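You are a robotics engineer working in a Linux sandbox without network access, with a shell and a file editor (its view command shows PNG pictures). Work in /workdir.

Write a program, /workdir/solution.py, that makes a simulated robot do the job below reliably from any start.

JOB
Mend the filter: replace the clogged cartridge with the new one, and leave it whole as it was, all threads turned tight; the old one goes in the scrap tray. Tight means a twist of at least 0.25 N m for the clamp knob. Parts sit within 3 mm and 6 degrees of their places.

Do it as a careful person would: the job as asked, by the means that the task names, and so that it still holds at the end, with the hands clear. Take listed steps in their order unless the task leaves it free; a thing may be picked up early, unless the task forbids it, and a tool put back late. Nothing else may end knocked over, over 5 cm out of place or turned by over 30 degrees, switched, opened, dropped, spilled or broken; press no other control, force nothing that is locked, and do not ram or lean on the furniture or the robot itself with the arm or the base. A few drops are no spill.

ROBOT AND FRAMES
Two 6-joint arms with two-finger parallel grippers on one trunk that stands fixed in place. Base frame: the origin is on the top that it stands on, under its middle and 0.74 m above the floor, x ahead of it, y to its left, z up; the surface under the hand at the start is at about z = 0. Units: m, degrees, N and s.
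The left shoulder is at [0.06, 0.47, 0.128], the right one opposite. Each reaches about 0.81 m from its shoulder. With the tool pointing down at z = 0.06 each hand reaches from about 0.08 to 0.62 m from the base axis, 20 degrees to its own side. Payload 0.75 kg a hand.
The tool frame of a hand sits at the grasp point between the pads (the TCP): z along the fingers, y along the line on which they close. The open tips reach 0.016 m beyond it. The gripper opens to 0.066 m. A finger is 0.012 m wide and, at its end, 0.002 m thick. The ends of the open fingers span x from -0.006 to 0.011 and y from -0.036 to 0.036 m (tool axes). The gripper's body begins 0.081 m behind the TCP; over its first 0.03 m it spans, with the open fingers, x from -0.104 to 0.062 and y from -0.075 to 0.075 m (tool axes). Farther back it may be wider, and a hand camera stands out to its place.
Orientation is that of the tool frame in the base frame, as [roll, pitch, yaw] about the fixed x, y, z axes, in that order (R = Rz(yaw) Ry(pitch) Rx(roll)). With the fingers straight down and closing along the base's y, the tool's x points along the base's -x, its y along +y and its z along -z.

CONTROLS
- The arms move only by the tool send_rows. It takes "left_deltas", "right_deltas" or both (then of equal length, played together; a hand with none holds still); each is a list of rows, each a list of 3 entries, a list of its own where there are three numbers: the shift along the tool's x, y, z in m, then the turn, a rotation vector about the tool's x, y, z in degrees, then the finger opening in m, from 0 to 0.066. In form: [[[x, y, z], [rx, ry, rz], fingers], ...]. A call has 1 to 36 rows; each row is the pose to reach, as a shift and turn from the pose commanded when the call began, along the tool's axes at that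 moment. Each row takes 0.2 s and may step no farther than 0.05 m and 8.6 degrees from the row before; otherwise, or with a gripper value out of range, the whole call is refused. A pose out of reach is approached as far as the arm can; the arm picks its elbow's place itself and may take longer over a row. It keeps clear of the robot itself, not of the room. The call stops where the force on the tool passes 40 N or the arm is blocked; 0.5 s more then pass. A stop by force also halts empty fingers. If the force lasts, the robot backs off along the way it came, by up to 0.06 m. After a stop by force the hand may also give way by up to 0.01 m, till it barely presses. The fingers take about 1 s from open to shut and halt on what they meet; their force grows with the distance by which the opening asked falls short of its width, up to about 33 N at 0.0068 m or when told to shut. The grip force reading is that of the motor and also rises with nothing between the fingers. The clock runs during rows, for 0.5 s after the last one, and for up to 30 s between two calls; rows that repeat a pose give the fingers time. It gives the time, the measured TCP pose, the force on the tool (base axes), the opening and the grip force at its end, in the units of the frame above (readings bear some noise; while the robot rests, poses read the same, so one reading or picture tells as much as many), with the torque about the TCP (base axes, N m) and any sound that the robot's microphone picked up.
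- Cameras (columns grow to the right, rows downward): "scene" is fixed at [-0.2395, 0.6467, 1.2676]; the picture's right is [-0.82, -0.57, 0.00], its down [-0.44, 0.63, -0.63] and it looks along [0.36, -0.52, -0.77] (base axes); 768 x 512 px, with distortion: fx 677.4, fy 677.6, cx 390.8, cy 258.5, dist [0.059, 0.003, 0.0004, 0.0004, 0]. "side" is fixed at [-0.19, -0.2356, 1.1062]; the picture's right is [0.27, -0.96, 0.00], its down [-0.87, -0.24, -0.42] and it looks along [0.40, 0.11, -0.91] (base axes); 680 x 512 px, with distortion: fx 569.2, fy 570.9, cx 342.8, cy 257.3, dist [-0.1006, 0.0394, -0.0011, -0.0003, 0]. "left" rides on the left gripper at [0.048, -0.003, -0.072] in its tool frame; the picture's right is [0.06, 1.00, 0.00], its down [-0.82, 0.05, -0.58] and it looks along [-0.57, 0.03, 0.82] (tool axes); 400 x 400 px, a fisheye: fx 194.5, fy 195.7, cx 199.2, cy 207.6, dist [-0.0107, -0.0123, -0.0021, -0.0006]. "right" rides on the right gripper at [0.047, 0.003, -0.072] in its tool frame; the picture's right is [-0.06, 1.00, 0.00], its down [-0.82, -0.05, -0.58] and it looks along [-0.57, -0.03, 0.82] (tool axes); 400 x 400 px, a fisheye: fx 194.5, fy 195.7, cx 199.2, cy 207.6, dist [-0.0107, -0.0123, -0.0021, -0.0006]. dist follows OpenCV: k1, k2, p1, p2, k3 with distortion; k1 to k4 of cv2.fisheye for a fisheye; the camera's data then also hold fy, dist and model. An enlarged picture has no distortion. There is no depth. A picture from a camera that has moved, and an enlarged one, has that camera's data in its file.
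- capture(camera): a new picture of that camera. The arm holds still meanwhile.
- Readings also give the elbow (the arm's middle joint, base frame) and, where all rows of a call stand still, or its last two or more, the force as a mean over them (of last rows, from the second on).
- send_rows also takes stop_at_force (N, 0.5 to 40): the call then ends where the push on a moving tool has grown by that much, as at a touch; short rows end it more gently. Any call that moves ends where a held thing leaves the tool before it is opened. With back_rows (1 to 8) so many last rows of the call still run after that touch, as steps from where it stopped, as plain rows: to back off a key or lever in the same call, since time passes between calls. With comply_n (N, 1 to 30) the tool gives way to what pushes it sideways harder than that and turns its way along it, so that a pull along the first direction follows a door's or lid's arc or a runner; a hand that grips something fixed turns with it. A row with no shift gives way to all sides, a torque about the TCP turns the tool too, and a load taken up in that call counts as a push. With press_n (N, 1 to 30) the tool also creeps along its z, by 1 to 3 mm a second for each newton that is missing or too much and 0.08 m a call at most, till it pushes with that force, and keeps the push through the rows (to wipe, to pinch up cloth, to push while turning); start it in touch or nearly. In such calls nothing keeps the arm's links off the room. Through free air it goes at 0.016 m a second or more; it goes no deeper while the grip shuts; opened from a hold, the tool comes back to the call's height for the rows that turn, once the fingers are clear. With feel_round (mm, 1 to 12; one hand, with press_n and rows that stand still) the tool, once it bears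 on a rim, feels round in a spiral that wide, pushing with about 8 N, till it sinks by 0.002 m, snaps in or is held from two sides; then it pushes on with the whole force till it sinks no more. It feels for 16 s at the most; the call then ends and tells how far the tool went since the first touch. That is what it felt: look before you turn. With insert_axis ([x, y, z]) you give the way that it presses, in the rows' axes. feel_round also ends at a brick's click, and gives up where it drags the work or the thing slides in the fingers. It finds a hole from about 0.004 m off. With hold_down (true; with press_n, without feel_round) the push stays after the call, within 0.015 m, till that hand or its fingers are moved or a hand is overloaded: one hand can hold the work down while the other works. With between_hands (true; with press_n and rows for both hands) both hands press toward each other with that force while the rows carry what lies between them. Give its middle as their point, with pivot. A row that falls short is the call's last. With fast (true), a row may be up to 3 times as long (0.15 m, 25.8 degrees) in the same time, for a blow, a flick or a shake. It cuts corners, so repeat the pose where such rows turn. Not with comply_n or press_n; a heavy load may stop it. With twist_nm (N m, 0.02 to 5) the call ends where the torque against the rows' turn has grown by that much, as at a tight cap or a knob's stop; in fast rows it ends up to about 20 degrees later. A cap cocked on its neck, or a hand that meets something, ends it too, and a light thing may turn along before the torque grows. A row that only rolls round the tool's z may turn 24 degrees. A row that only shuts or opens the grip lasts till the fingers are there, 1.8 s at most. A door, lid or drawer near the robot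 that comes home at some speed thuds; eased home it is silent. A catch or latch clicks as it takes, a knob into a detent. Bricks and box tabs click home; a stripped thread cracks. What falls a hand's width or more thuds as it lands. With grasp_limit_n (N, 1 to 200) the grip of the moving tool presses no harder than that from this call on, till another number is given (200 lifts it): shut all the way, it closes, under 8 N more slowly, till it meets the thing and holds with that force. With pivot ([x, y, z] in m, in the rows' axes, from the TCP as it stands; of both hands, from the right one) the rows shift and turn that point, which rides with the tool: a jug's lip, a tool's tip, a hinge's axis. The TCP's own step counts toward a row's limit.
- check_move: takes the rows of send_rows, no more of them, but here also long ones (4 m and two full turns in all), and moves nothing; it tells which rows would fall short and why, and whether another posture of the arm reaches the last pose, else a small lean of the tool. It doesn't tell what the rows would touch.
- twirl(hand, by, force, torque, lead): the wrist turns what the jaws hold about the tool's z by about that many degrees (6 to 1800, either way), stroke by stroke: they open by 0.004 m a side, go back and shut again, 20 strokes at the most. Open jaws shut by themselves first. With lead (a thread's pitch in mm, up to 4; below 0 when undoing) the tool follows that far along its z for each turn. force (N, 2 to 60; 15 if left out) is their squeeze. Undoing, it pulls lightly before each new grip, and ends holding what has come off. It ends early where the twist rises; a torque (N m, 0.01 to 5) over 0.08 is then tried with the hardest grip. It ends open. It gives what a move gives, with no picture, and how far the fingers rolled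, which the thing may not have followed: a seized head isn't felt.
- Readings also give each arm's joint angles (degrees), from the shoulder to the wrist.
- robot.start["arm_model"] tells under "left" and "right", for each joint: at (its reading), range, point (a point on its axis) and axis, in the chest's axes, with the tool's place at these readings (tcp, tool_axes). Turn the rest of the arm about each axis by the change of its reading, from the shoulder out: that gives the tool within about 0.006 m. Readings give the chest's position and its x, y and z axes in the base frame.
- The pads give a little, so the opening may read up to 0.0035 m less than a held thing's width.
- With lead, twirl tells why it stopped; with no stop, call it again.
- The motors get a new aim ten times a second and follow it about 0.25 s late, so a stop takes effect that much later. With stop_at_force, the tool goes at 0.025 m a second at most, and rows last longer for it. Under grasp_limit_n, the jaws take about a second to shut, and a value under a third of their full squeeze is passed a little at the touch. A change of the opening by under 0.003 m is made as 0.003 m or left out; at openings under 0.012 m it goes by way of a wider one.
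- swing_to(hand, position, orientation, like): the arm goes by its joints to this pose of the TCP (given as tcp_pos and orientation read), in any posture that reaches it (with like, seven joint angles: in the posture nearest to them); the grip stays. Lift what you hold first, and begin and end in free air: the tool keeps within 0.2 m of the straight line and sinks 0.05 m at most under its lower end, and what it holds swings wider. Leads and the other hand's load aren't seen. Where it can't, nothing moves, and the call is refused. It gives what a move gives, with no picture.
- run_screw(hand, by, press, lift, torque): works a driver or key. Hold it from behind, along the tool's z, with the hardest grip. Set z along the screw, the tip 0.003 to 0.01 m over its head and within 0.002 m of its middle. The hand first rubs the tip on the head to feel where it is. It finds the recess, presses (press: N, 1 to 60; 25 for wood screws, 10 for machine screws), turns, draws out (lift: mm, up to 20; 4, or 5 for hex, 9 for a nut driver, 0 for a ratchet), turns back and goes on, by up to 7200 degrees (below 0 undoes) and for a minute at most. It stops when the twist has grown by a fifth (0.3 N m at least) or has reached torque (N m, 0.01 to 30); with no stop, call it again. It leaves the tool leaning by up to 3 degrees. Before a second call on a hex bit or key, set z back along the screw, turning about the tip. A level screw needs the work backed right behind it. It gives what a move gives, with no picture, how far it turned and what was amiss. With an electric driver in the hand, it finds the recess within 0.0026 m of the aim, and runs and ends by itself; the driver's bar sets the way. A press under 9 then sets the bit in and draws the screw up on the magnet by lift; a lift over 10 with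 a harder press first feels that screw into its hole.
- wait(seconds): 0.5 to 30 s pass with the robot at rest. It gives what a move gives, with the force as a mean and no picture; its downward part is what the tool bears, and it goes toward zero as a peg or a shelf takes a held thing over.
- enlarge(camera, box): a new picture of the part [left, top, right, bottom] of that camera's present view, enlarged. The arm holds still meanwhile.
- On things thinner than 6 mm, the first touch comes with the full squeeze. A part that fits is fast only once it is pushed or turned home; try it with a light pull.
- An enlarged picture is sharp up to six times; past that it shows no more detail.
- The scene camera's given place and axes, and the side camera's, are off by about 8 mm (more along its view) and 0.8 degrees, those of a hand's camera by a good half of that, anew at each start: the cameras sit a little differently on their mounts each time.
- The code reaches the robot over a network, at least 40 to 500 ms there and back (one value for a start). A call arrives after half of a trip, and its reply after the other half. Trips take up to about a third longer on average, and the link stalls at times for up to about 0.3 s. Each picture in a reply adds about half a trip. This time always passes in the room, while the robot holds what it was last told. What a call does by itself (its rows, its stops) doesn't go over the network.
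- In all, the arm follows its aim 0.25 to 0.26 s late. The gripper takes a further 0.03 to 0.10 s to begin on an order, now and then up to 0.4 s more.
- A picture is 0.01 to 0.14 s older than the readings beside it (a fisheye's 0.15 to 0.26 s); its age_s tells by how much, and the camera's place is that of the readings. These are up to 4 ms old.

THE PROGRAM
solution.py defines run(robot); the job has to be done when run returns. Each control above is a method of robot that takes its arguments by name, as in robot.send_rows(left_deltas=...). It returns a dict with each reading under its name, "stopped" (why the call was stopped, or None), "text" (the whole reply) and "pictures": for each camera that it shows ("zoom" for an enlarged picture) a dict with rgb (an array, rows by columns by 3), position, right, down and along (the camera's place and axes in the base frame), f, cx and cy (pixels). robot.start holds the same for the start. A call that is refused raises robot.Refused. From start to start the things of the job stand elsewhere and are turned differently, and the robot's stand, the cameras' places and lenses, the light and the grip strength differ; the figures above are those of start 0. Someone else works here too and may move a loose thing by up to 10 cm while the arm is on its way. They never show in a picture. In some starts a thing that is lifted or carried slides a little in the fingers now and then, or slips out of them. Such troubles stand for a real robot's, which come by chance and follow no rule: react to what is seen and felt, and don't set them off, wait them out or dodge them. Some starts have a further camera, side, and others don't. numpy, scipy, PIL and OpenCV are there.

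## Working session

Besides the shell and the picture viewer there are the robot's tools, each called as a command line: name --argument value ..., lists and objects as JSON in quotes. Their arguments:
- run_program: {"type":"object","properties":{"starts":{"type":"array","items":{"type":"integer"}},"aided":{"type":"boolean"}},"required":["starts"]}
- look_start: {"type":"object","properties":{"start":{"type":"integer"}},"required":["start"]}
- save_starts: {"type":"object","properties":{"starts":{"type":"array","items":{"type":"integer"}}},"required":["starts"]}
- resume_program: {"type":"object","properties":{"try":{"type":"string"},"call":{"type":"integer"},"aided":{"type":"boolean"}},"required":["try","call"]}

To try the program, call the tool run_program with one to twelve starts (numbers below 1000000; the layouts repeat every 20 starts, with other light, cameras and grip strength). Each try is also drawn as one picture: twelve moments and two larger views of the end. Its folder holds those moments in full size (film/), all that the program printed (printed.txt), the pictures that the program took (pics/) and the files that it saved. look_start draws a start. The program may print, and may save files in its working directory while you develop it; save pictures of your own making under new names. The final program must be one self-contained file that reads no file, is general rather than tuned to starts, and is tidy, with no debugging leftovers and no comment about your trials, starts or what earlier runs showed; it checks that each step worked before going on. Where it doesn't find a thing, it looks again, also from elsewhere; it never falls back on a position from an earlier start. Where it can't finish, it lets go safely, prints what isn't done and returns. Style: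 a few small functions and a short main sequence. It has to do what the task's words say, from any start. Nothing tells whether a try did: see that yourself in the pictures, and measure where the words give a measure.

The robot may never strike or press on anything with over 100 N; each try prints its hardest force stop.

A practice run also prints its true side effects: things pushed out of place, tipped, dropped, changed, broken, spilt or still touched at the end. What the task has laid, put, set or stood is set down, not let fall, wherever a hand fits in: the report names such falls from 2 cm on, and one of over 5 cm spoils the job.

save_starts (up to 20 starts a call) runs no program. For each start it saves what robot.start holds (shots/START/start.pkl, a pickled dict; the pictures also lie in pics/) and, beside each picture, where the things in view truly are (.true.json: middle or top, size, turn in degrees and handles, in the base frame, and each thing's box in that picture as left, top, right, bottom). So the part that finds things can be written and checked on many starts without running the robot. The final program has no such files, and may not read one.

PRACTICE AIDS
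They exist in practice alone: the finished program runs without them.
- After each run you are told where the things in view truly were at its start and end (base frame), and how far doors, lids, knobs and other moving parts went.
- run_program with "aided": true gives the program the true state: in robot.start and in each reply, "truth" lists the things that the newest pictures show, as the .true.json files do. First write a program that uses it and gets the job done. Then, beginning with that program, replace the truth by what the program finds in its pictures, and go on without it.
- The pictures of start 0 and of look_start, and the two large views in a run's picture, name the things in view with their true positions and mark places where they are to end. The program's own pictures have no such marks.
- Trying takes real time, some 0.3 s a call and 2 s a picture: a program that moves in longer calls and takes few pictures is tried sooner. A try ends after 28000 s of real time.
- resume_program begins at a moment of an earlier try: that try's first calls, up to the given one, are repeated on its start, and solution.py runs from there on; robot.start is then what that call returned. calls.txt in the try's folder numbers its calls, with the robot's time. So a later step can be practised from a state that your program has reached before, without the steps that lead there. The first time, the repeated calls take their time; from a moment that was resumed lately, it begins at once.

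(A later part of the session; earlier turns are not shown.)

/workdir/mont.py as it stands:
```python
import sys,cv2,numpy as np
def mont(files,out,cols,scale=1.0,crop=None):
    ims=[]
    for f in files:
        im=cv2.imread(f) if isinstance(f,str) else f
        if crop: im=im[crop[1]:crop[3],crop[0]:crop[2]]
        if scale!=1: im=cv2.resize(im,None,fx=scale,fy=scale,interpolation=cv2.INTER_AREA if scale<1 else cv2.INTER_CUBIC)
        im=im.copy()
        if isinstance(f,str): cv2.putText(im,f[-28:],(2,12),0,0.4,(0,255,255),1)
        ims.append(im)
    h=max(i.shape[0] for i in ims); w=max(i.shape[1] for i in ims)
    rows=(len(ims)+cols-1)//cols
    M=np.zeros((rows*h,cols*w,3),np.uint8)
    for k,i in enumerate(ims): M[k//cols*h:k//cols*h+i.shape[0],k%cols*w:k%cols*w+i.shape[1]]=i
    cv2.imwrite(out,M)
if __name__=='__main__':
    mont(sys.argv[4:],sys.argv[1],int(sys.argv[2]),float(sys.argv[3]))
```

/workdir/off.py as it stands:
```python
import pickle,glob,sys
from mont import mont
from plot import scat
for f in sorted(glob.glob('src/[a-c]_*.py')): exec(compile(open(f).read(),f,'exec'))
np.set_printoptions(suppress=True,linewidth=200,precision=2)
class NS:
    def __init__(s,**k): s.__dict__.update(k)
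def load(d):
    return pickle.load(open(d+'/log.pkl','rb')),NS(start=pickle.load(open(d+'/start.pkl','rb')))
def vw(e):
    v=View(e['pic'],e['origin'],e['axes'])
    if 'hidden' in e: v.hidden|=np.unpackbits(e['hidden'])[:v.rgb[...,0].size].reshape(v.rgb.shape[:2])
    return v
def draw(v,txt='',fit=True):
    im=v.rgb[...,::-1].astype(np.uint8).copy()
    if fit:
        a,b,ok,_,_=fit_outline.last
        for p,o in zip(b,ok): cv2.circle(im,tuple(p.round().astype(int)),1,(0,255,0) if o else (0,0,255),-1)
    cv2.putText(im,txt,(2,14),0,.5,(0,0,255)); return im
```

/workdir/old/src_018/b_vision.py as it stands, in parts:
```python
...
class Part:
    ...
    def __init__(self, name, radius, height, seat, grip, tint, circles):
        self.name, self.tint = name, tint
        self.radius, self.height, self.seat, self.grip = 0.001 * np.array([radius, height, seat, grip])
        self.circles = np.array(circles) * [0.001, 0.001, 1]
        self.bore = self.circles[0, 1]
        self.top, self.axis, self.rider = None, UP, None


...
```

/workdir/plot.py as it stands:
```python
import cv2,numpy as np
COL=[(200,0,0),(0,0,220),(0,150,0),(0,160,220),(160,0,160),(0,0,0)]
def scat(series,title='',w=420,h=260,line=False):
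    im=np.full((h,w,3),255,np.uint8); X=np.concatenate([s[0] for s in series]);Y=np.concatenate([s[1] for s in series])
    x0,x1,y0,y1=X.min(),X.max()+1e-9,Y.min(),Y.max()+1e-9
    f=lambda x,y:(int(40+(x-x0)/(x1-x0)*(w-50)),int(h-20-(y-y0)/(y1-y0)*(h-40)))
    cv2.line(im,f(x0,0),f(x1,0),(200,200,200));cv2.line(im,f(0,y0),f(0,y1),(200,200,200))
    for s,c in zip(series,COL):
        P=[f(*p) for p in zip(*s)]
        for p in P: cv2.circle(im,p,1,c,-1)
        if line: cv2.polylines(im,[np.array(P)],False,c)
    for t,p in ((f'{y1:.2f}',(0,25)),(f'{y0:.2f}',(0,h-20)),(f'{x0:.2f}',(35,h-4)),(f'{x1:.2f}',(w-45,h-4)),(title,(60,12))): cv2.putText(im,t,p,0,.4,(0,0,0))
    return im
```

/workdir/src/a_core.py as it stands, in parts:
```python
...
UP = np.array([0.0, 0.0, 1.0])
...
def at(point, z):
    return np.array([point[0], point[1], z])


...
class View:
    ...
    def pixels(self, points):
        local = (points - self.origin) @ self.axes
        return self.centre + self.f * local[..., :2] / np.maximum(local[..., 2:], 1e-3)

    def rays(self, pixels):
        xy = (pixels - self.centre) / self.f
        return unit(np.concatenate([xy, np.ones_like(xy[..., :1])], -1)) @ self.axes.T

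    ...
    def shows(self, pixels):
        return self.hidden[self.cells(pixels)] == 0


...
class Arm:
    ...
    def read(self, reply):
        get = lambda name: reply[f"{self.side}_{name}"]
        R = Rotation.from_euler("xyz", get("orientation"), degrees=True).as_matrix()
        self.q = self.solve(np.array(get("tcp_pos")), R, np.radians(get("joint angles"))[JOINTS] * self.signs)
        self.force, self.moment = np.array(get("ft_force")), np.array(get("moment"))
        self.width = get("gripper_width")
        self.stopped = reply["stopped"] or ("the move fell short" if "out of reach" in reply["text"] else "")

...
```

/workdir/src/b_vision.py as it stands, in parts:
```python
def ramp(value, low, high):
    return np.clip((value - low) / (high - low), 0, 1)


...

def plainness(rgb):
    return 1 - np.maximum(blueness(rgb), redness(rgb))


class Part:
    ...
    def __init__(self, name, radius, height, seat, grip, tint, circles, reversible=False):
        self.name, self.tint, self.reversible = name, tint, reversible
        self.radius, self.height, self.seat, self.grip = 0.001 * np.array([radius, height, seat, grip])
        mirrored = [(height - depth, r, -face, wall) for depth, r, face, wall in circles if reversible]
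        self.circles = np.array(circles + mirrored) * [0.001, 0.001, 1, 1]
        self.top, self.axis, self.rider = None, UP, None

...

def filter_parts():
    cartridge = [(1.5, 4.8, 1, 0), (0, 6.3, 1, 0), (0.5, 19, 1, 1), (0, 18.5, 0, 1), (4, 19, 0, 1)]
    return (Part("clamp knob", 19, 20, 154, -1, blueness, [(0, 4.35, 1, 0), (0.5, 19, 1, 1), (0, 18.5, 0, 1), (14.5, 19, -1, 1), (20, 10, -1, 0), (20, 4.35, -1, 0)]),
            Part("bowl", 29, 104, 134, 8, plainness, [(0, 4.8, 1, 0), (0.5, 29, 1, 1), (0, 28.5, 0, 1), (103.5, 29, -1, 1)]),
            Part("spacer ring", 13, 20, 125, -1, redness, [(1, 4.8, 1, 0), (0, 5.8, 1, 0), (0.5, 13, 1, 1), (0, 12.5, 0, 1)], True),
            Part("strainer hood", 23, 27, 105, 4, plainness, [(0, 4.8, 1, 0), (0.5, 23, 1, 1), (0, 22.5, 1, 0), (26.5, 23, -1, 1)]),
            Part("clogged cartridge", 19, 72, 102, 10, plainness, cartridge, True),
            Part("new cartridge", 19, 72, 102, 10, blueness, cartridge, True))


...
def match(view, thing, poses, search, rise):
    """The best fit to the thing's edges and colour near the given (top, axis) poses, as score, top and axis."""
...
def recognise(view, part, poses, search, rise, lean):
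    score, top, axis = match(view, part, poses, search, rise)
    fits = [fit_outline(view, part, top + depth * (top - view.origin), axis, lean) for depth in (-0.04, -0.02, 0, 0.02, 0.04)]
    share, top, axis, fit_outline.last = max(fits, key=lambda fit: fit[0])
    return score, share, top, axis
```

View /workdir/v/a.png

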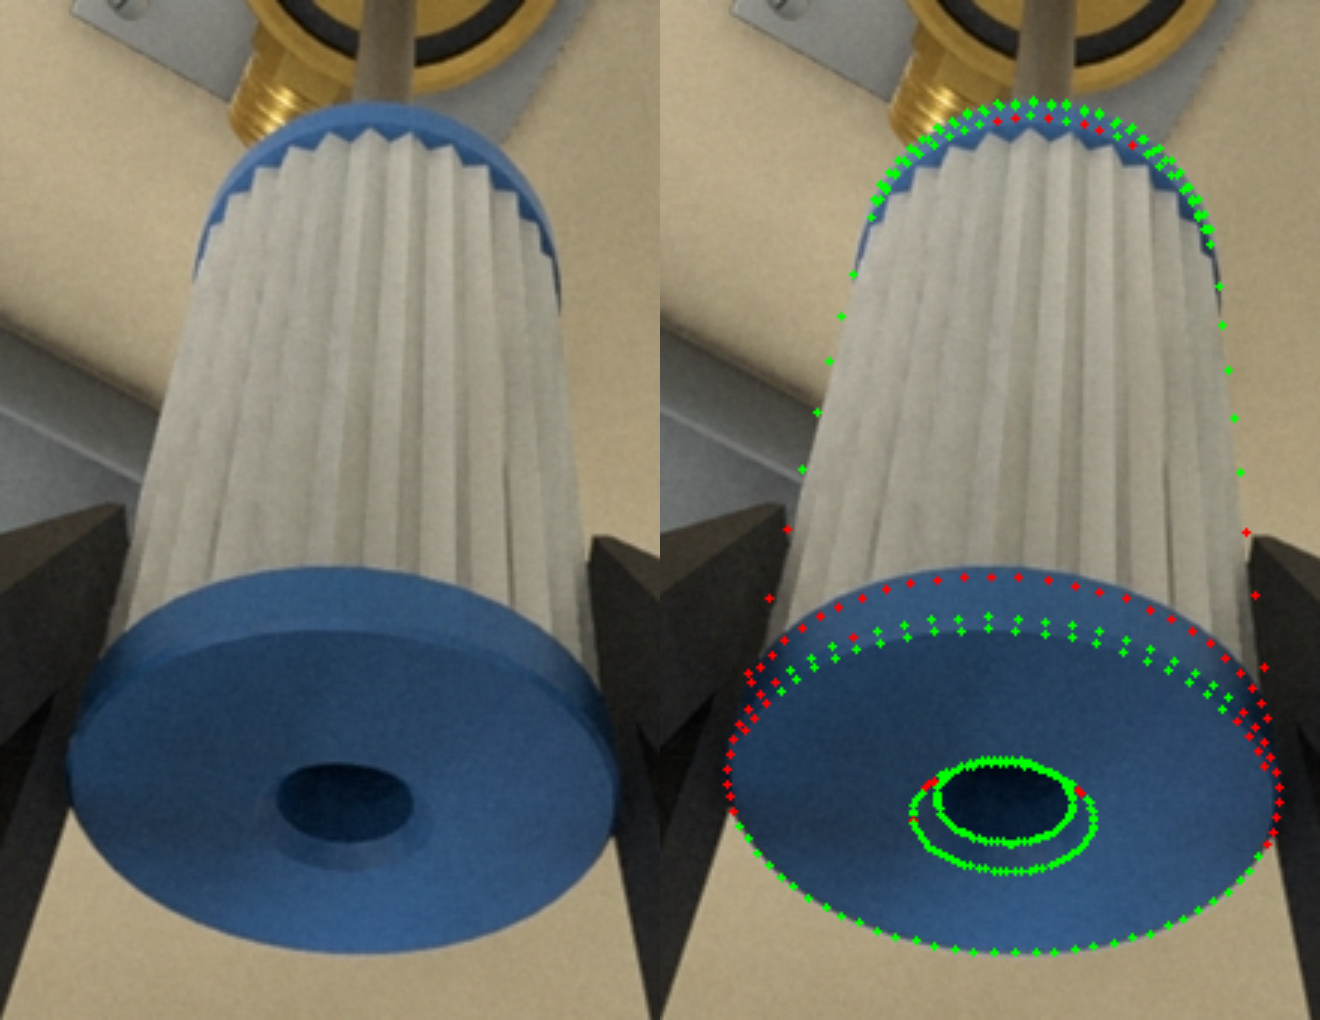

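```bash
cd /workdir && python - <<'E'
s=open('src/b_vision.py').read()
s=s.replace("""        mirrored = [(height - depth, r, -face, wall) for depth, r, face, wall in circles if reversible]
        self.circles = np.array(circles + mirrored)""","        self.circles = np.array(circles)")
s=s.replace("(4, 19, 0, 1)]","(5, 19, 0, 1), (67, 19, 0, 1), (71.5, 19, -1, 1)]").replace("(0, 12.5, 0, 1)]","(0, 12.5, 0, 1), (19.5, 13, -1, 1)]")
s=s.replace('''def filter_parts():''','''class Tray:
    """The scrap tray; its top is the middle of its rim and its axis runs along it."""

    name, tint, top, axis = "scrap tray", staticmethod(greyness), None, None
    half_length, half_width, height, floor = 0.072, 0.062, 0.035, 0.004

    def outline(self, tops, axes, eye, count):
        sides = np.repeat([[1, 0], [-1, 0], [0, 1], [0, -1]], count, 0)
        rim = (sides + np.tile(np.linspace(-0.8, 0.8, count), 4)[:, None] * sides[:, ::-1]) * [self.half_length, self.half_width]
        frames, tops = np.stack([axes, np.cross(UP, axes)], 1), tops[:, None]
        return tops + rim @ frames, sides[:, ::-1] @ frames, np.ones((len(tops), len(rim)), bool), tops + 0.85 * rim @ frames


def filter_parts():''')
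s=s.replace('''def plainness''','''def greyness(rgb):
    return 1 - ramp(np.ptp(rgb, axis=-1) / (rgb.sum(-1) + 30), 0.04, 0.08)


def plainness''')
open('src/b_vision.py','w').write(s)
E
cat > m3.py <<'E'
from off import *
import time
P={p.name:p for p in filter_parts()}
level=lambda a:np.array([np.cos(a),np.sin(a),0])
for d in sys.argv[1:]:
    L,rb=load('runs/'+d); T=L[-1]['truth']
    tray=[t for t in rb.start['truth'] if t['name']=='scrap tray'][0]; tray=np.array(tray.get('top') or tray['centre'])
    for i,e in enumerate(L):
        v=vw(e); out=f'{d} {i:2d} '
        ray=v.rays(np.array([200.,200.]))
        for name,z,true in (('clamp knob',.154,T['clamp knob']['centre']),('new cartridge',.072,T['new cartridge']['centre']),('tray',.035,tray)):
            c=v.origin+(e['pt']-v.origin)*(z-v.origin[2])/(e['pt'][2]-v.origin[2]); t=time.time()
            inside=np.hypot(*(c-true)[:2])<.11 and v.shows(v.pixels(at(true,z)))
            if name=='tray':
                sc,top,ax=match(v,Tray(),[(c,level(a)) for a in np.radians(range(0,180,6))],.11,.015); sh=0
            else: sc,sh,top,ax=recognise(v,P[name],[(c,UP)],.11,.015,.05)
            err=np.hypot(*(top-true)[:2])
            out+=f"| {'IN ' if inside else '   '}{'*' if err<.04 else ' '} {sc:.2f} {sh:.2f} {err*1e3:3.0f} dz{(top[2]-z)*1e3:4.0f} {time.time()-t:.1f}s"
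        print(out)
E
python m3.py 018_start5 018_start14 018_start19
```

```text
018_start5  0 | IN * 0.88 0.85  19 dz  -8 0.8s|      0.76 0.67 165 dz  70 0.5s|      0.36 0.00 243 dz  12 3.4s
018_start5  1 |    * 0.92 0.81  25 dz  -6 0.7s| IN * 0.86 0.67  18 dz  -1 0.5s|      0.42 0.00 186 dz  10 3.4s
018_start5  2 |      0.37 0.61 175 dz -65 0.8s| IN * 0.78 0.72  21 dz   7 0.5s| IN * 0.88 0.00  12 dz  11 2.7s
018_start5  3 | IN * 0.90 0.87  17 dz -10 0.8s|      0.65 0.45 149 dz -39 0.5s|      0.35 0.00 333 dz -10 3.4s
018_start5  4 |      0.00 0.40 280 dz-105 0.8s|      0.00 0.24 412 dz -42 0.6s|      0.10 0.00 547 dz   9 3.8s
018_start5  5 |      0.00 0.00 279 dz   9 0.6s|      0.00 0.00 441 dz  12 0.4s|      0.22 0.00 403 dz  11 3.4s
018_start5  6 |      0.60 0.89 152 dz -96 0.6s|    * 0.48 0.62   6 dz -15 0.5s| IN * 0.94 0.00  14 dz  -9 3.4s
018_start5  7 |      0.39 0.73 163 dz -70 0.8s| IN * 0.86 0.74  10 dz   8 0.5s|      0.56 0.00 234 dz -10 3.6s
018_start5  8 |    * 0.61 0.52  25 dz  16 0.7s|    * 0.47 0.93  10 dz  11 0.5s|      0.37 0.00 330 dz   5 2.8s
018_start5  9 |      0.35 0.58 206 dz -35 0.8s|      0.00 0.30  41 dz  -0 0.6s| IN * 0.96 0.00  12 dz  -0 3.9s
018_start5 10 |      0.00 0.00 326 dz  18 0.6s|      0.00 0.27 189 dz  47 0.6s|      0.35 0.00  57 dz  12 3.4s
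018_start5 11 |      0.00 0.24 358 dz  12 0.8s|      0.00 0.28 204 dz   5 0.5s|      0.24 0.00  47 dz   9 3.2s
018_start14  0 | IN * 0.90 0.97   4 dz   0 0.6s| IN * 0.81 0.88   5 dz   3 0.4s|      0.58 0.00 193 dz  -9 3.3s
018_start14  1 | IN * 0.90 0.78   3 dz  -0 0.6s|      0.51 0.34  72 dz -12 0.6s| IN * 0.91 0.00   5 dz   1 3.4s
018_start14  2 |      0.00 0.31 106 dz  11 0.8s|      0.01 0.25 258 dz  18 0.6s| IN * 0.82 0.00   1 dz  -4 2.7s
018_start14  3 | IN * 0.89 0.83   5 dz   1 0.7s|      0.59 0.37  93 dz -24 0.6s|      0.57 0.00 179 dz  -9 3.5s
018_start14  4 |      0.00 0.17 315 dz   4 0.7s|      0.00 0.23 412 dz -57 0.7s|      0.20 0.00 385 dz -11 3.2s
018_start14  5 |      0.08 0.33 108 dz   7 0.8s|      0.00 0.00 335 dz  12 0.5s|      0.32 0.00 495 dz   1 3.2s
018_start14  6 |      0.00 0.58 125 dz  38 0.8s|      0.00 0.83  76 dz -98 0.7s| IN * 0.94 0.00  10 dz  10 5.3s
018_start14  7 |      0.27 0.53  89 dz -50 0.7s|      0.03 0.38  65 dz   5 0.6s| IN * 0.95 0.00  16 dz  -0 3.1s
018_start14  8 | IN * 0.72 0.75   8 dz  -2 0.5s|      0.48 0.42 125 dz  -0 0.5s|      0.17 0.00 224 dz  -6 2.7s
018_start14  9 |      0.00 0.18 140 dz -53 0.7s|      0.00 0.22 166 dz -22 0.6s|    * 0.89 0.00   3 dz  11 3.3s
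018_start14 10 |      0.00 0.00 307 dz  18 0.6s|      0.00 0.15 360 dz  27 0.5s|      0.06 0.00 315 dz  -3 3.2s
018_start14 11 |      0.00 0.14 367 dz 143 0.7s|      0.00 0.00 270 dz  21 0.4s|      0.00 0.00 155 dz  10 3.2s
018_start19  0 |      0.79 0.96 131 dz -78 0.6s|    * 0.11 0.59  23 dz  13 0.6s|      0.11 0.00  82 dz   9 3.1s
018_start19  1 |      0.57 0.60 148 dz -45 0.7s| IN * 0.84 0.66  15 dz  11 0.5s|      0.15 0.00 305 dz   9 3.2s
018_start19  2 | IN * 0.73 0.76  10 dz   5 0.5s|      0.39 0.41 202 dz  -6 0.6s|      0.20 0.00 374 dz  -6 2.6s
018_start19  3 |      0.33 0.43 182 dz   0 0.8s|      0.02 0.28  63 dz  25 0.5s|    * 0.29 0.00  22 dz  -2 3.5s
018_start19  4 |      0.00 0.45 481 dz -45 1.0s|      0.00 0.27 341 dz   5 0.7s| IN * 0.96 0.00  23 dz   0 3.5s
018_start19  5 |      0.00 0.07 533 dz  15 0.8s|      0.00 0.07 407 dz  13 0.6s|      0.11 0.00 119 dz -11 3.7s
018_start19  6 |    * 0.37 0.55  12 dz -12 0.8s|      0.00 0.01 113 dz  16 0.5s|      0.23 0.00 326 dz  -5 3.6s
018_start19  7 | IN   0.58 0.75 133 dz -64 0.8s| IN * 0.85 0.69  14 dz  15 0.6s|      0.15 0.00 336 dz  -7 3.2s
018_start19  8 |      0.35 0.62 130 dz -64 0.7s| IN * 0.79 0.77  14 dz  15 0.5s|      0.30 0.00  41 dz  11 2.8s
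018_start19  9 |      0.00 0.31  67 dz   9 1.0s|      0.00 0.00 118 dz  23 0.5s|      0.19 0.00 329 dz   0 4.1s
018_start19 10 |      0.00 0.00  79 dz  18 0.6s|      0.00 0.52 177 dz -43 0.6s|      0.10 0.00 598 dz -13 3.9s
018_start19 11 |      0.00 0.03 205 dz  21 0.7s|      0.00 0.04 286 dz  65 0.5s|      0.01 0.00 654 dz  12 3.6s
```

```bash
cd /workdir && cat > m4.py <<'E'
from off import *
def hue(rgb):
    l=np.log(cv2.GaussianBlur(rgb,None,1.5)+8); return np.stack([l[...,0]-l[...,2],2*(l[...,1]-(l[...,0]+l[...,2])/2),.12*l[...,1]],-1)
ims=[]
for d in ['018_start4','018_start5','018_start8','018_start14','018_start16','018_start19']:
    L,rb=load('runs/'+d)
    ref=np.median(hue(vw(L[4]).rgb).reshape(-1,3),0); print(d,ref, np.median(hue(vw(L[10]).rgb).reshape(-1,3),0))
    for i in (1,2,3,4,5):
        v=vw(L[i]); dist=np.linalg.norm(hue(v.rgb)-ref,axis=-1)
        im=v.rgb[...,::-1].astype(np.uint8).copy()
        ims+= [im,cv2.applyColorMap(np.uint8(np.clip(dist/.24*255,0,255)),cv2.COLORMAP_JET)]
mont(ims,'v/a.png',10,.5)
E
python m4.py
```

```text
018_start4 [0.25 0.08 0.62] [0.34 0.09 0.61]
018_start5 [0.27 0.09 0.63] [0.25 0.09 0.6 ]
018_start8 [0.19 0.08 0.6 ] [0.34 0.1  0.6 ]
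018_start14 [0.1  0.13 0.63] [0.37 0.06 0.61]
018_start16 [0.3  0.11 0.57] [0.38 0.11 0.56]
018_start19 [0.26 0.12 0.58] [0.27 0.11 0.61]
```

View /workdir/v/a.png

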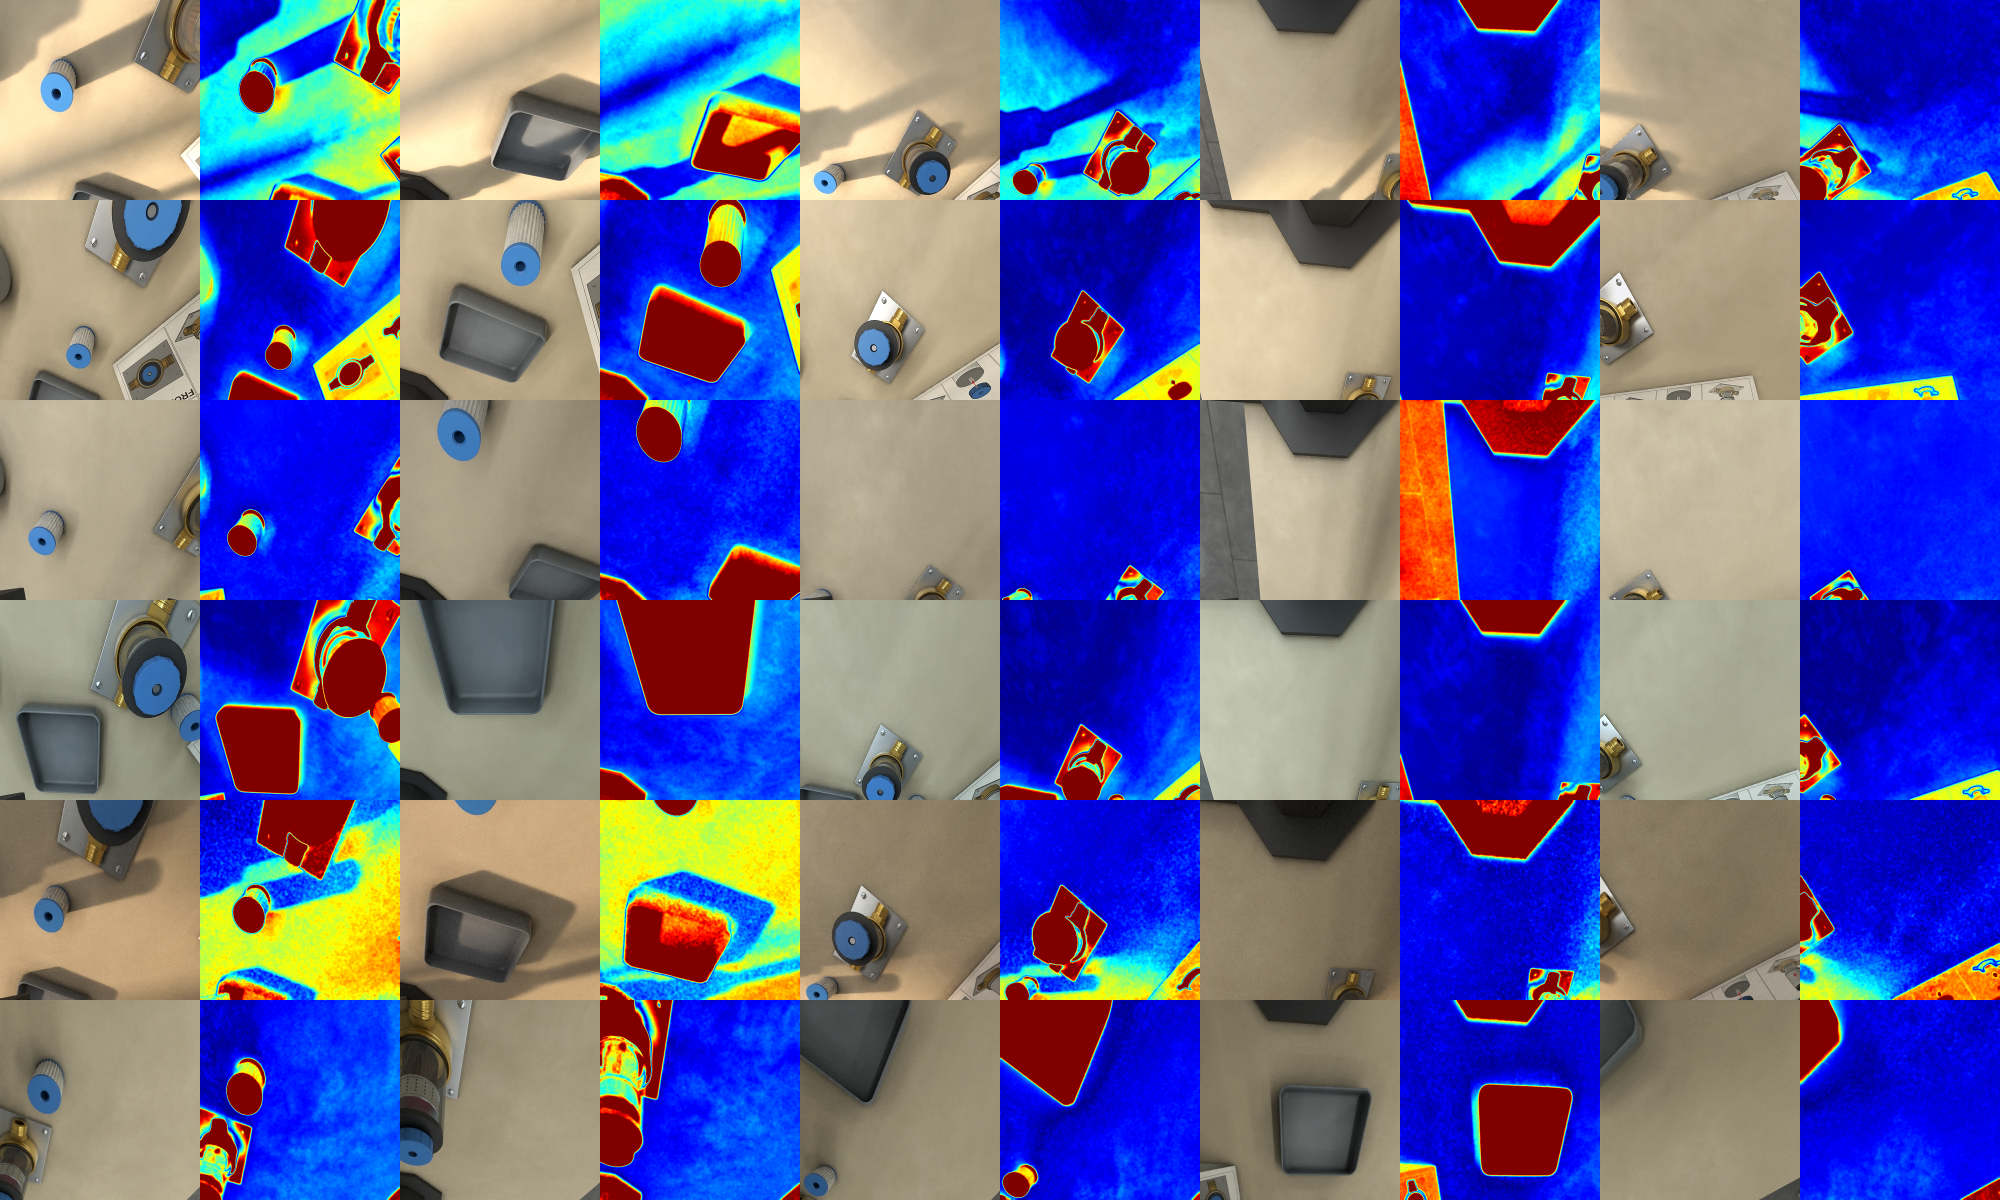

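```bash
cd /workdir && cat > m4.py <<'E'
from off import *
def bare(view):
    detail = np.linalg.norm(ndimage.gaussian_laplace(np.log(view.rgb + 15), 1.5, axes=(0, 1)), axis=-1)
    smooth = ndimage.minimum_filter(detail < max(0.012, 4 * np.median(detail)), 9)
    regions, _ = ndimage.label(ndimage.binary_opening(smooth, np.ones((15, 15))))
    return regions == np.bincount(regions.ravel(), regions.ravel() > 0, 2).argmax()
ims=[]
for d in ['018_start4','018_start5','018_start8','018_start14','018_start16','018_start19']:
    L,rb=load('runs/'+d)
    for i in (1,2,3,4,5,7,8,9,10,11):
        v=vw(L[i]); b=bare(v)
        im=v.rgb[...,::-1].astype(np.uint8).copy(); im[b,0]//=3; im[b,2]//=2
        ims+= [im]
mont(ims,'v/a.png',10,.5)
E
python m4.py
```

```text
(no output)
```

View /workdir/v/a.png

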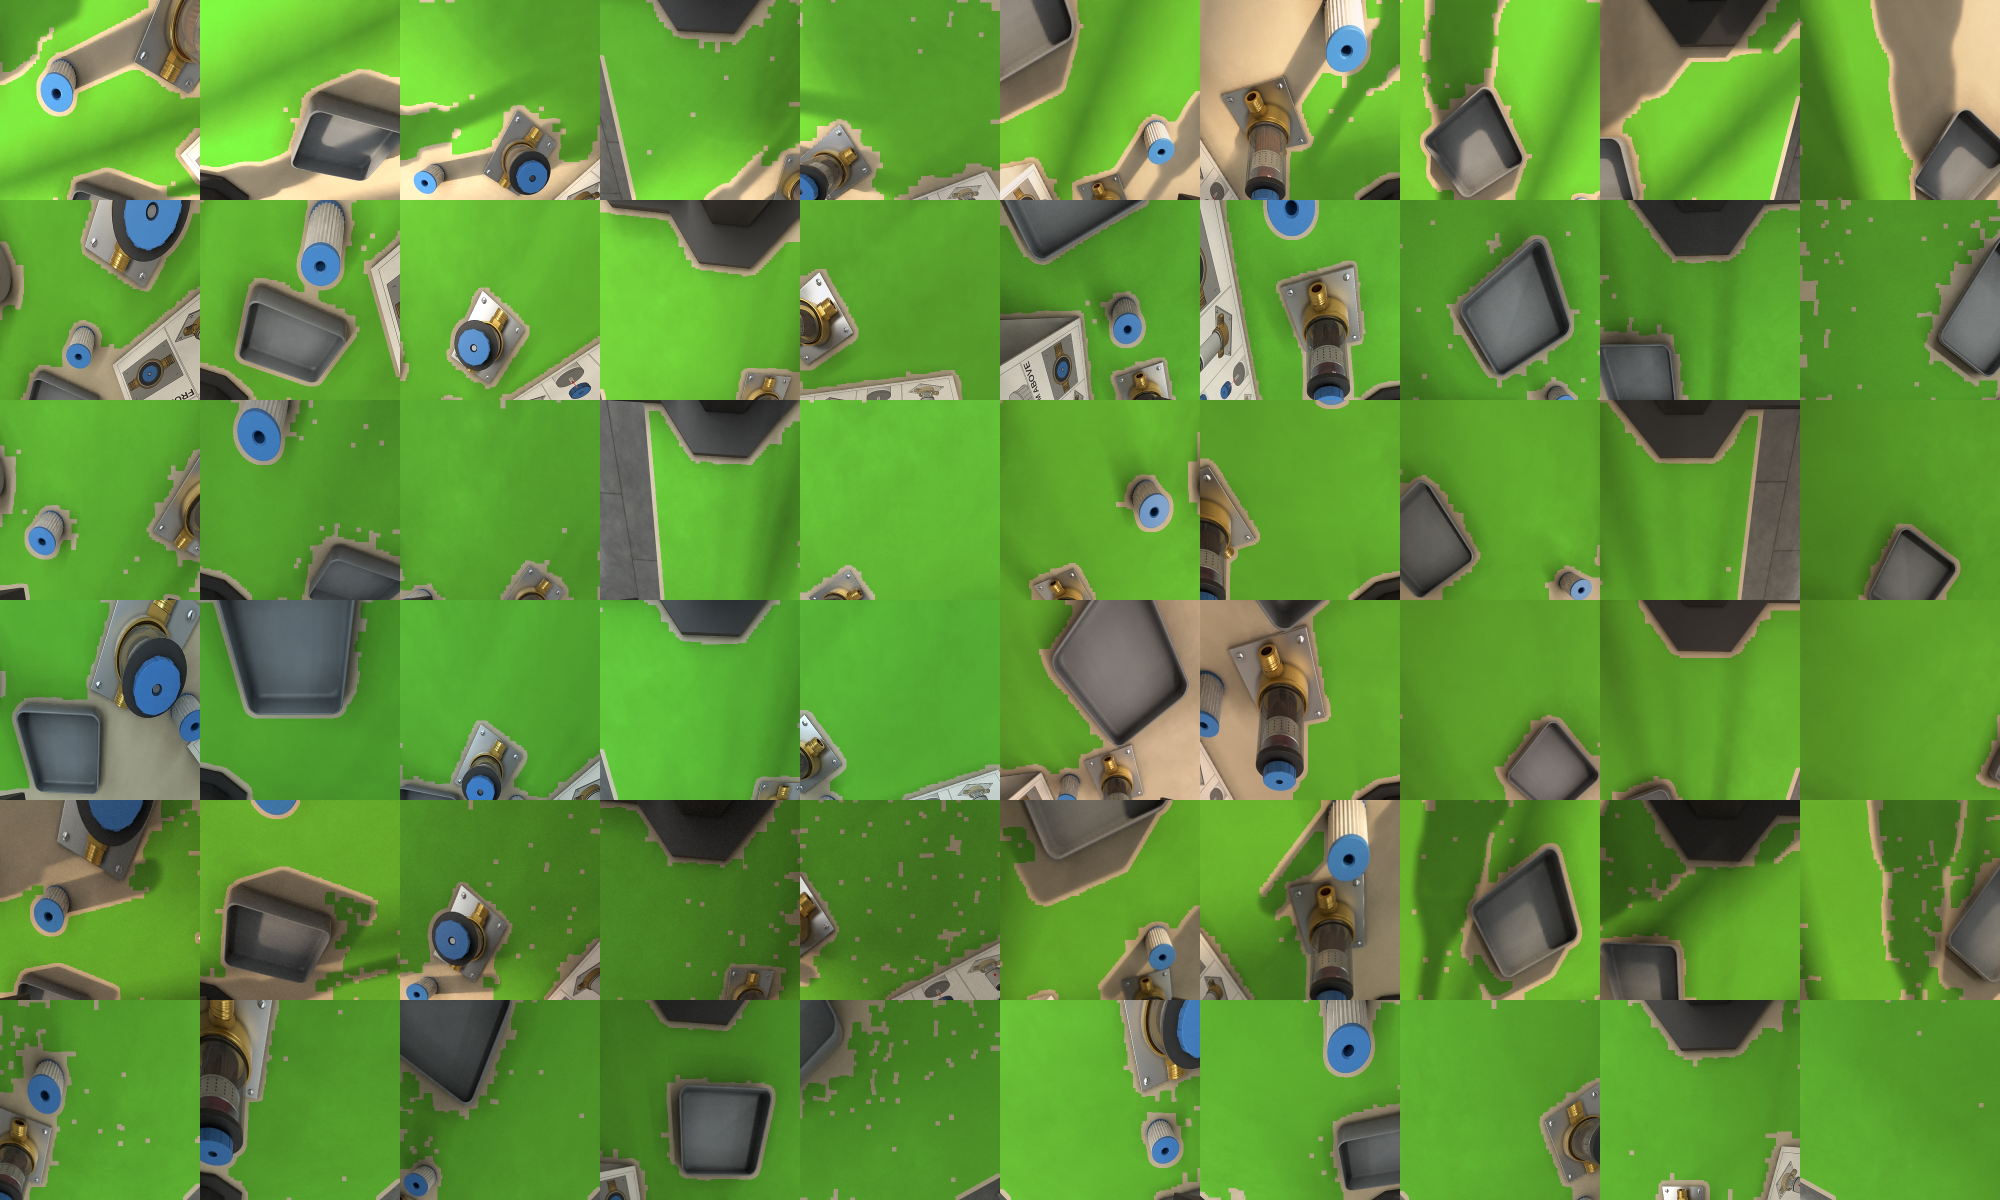

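```bash
cd /workdir && python - <<'E'
s=open('m4.py').read()
a=s.index('def bare'); b=s.index('ims=[]')
s=s[:a]+'''def bare(view):
    detail = np.abs(ndimage.gaussian_laplace(np.log(view.rgb.mean(-1) + 15), 1.3))
    regions, _ = ndimage.label(ndimage.minimum_filter(detail < max(0.015, 7 * np.median(detail)), 15))
    return ndimage.maximum_filter(regions == np.bincount(regions.ravel(), regions.ravel() > 0, 2).argmax(), 19)
'''+s[b:]
open('m4.py','w').write(s)
E
python m4.py
```

```text
(no output)
```

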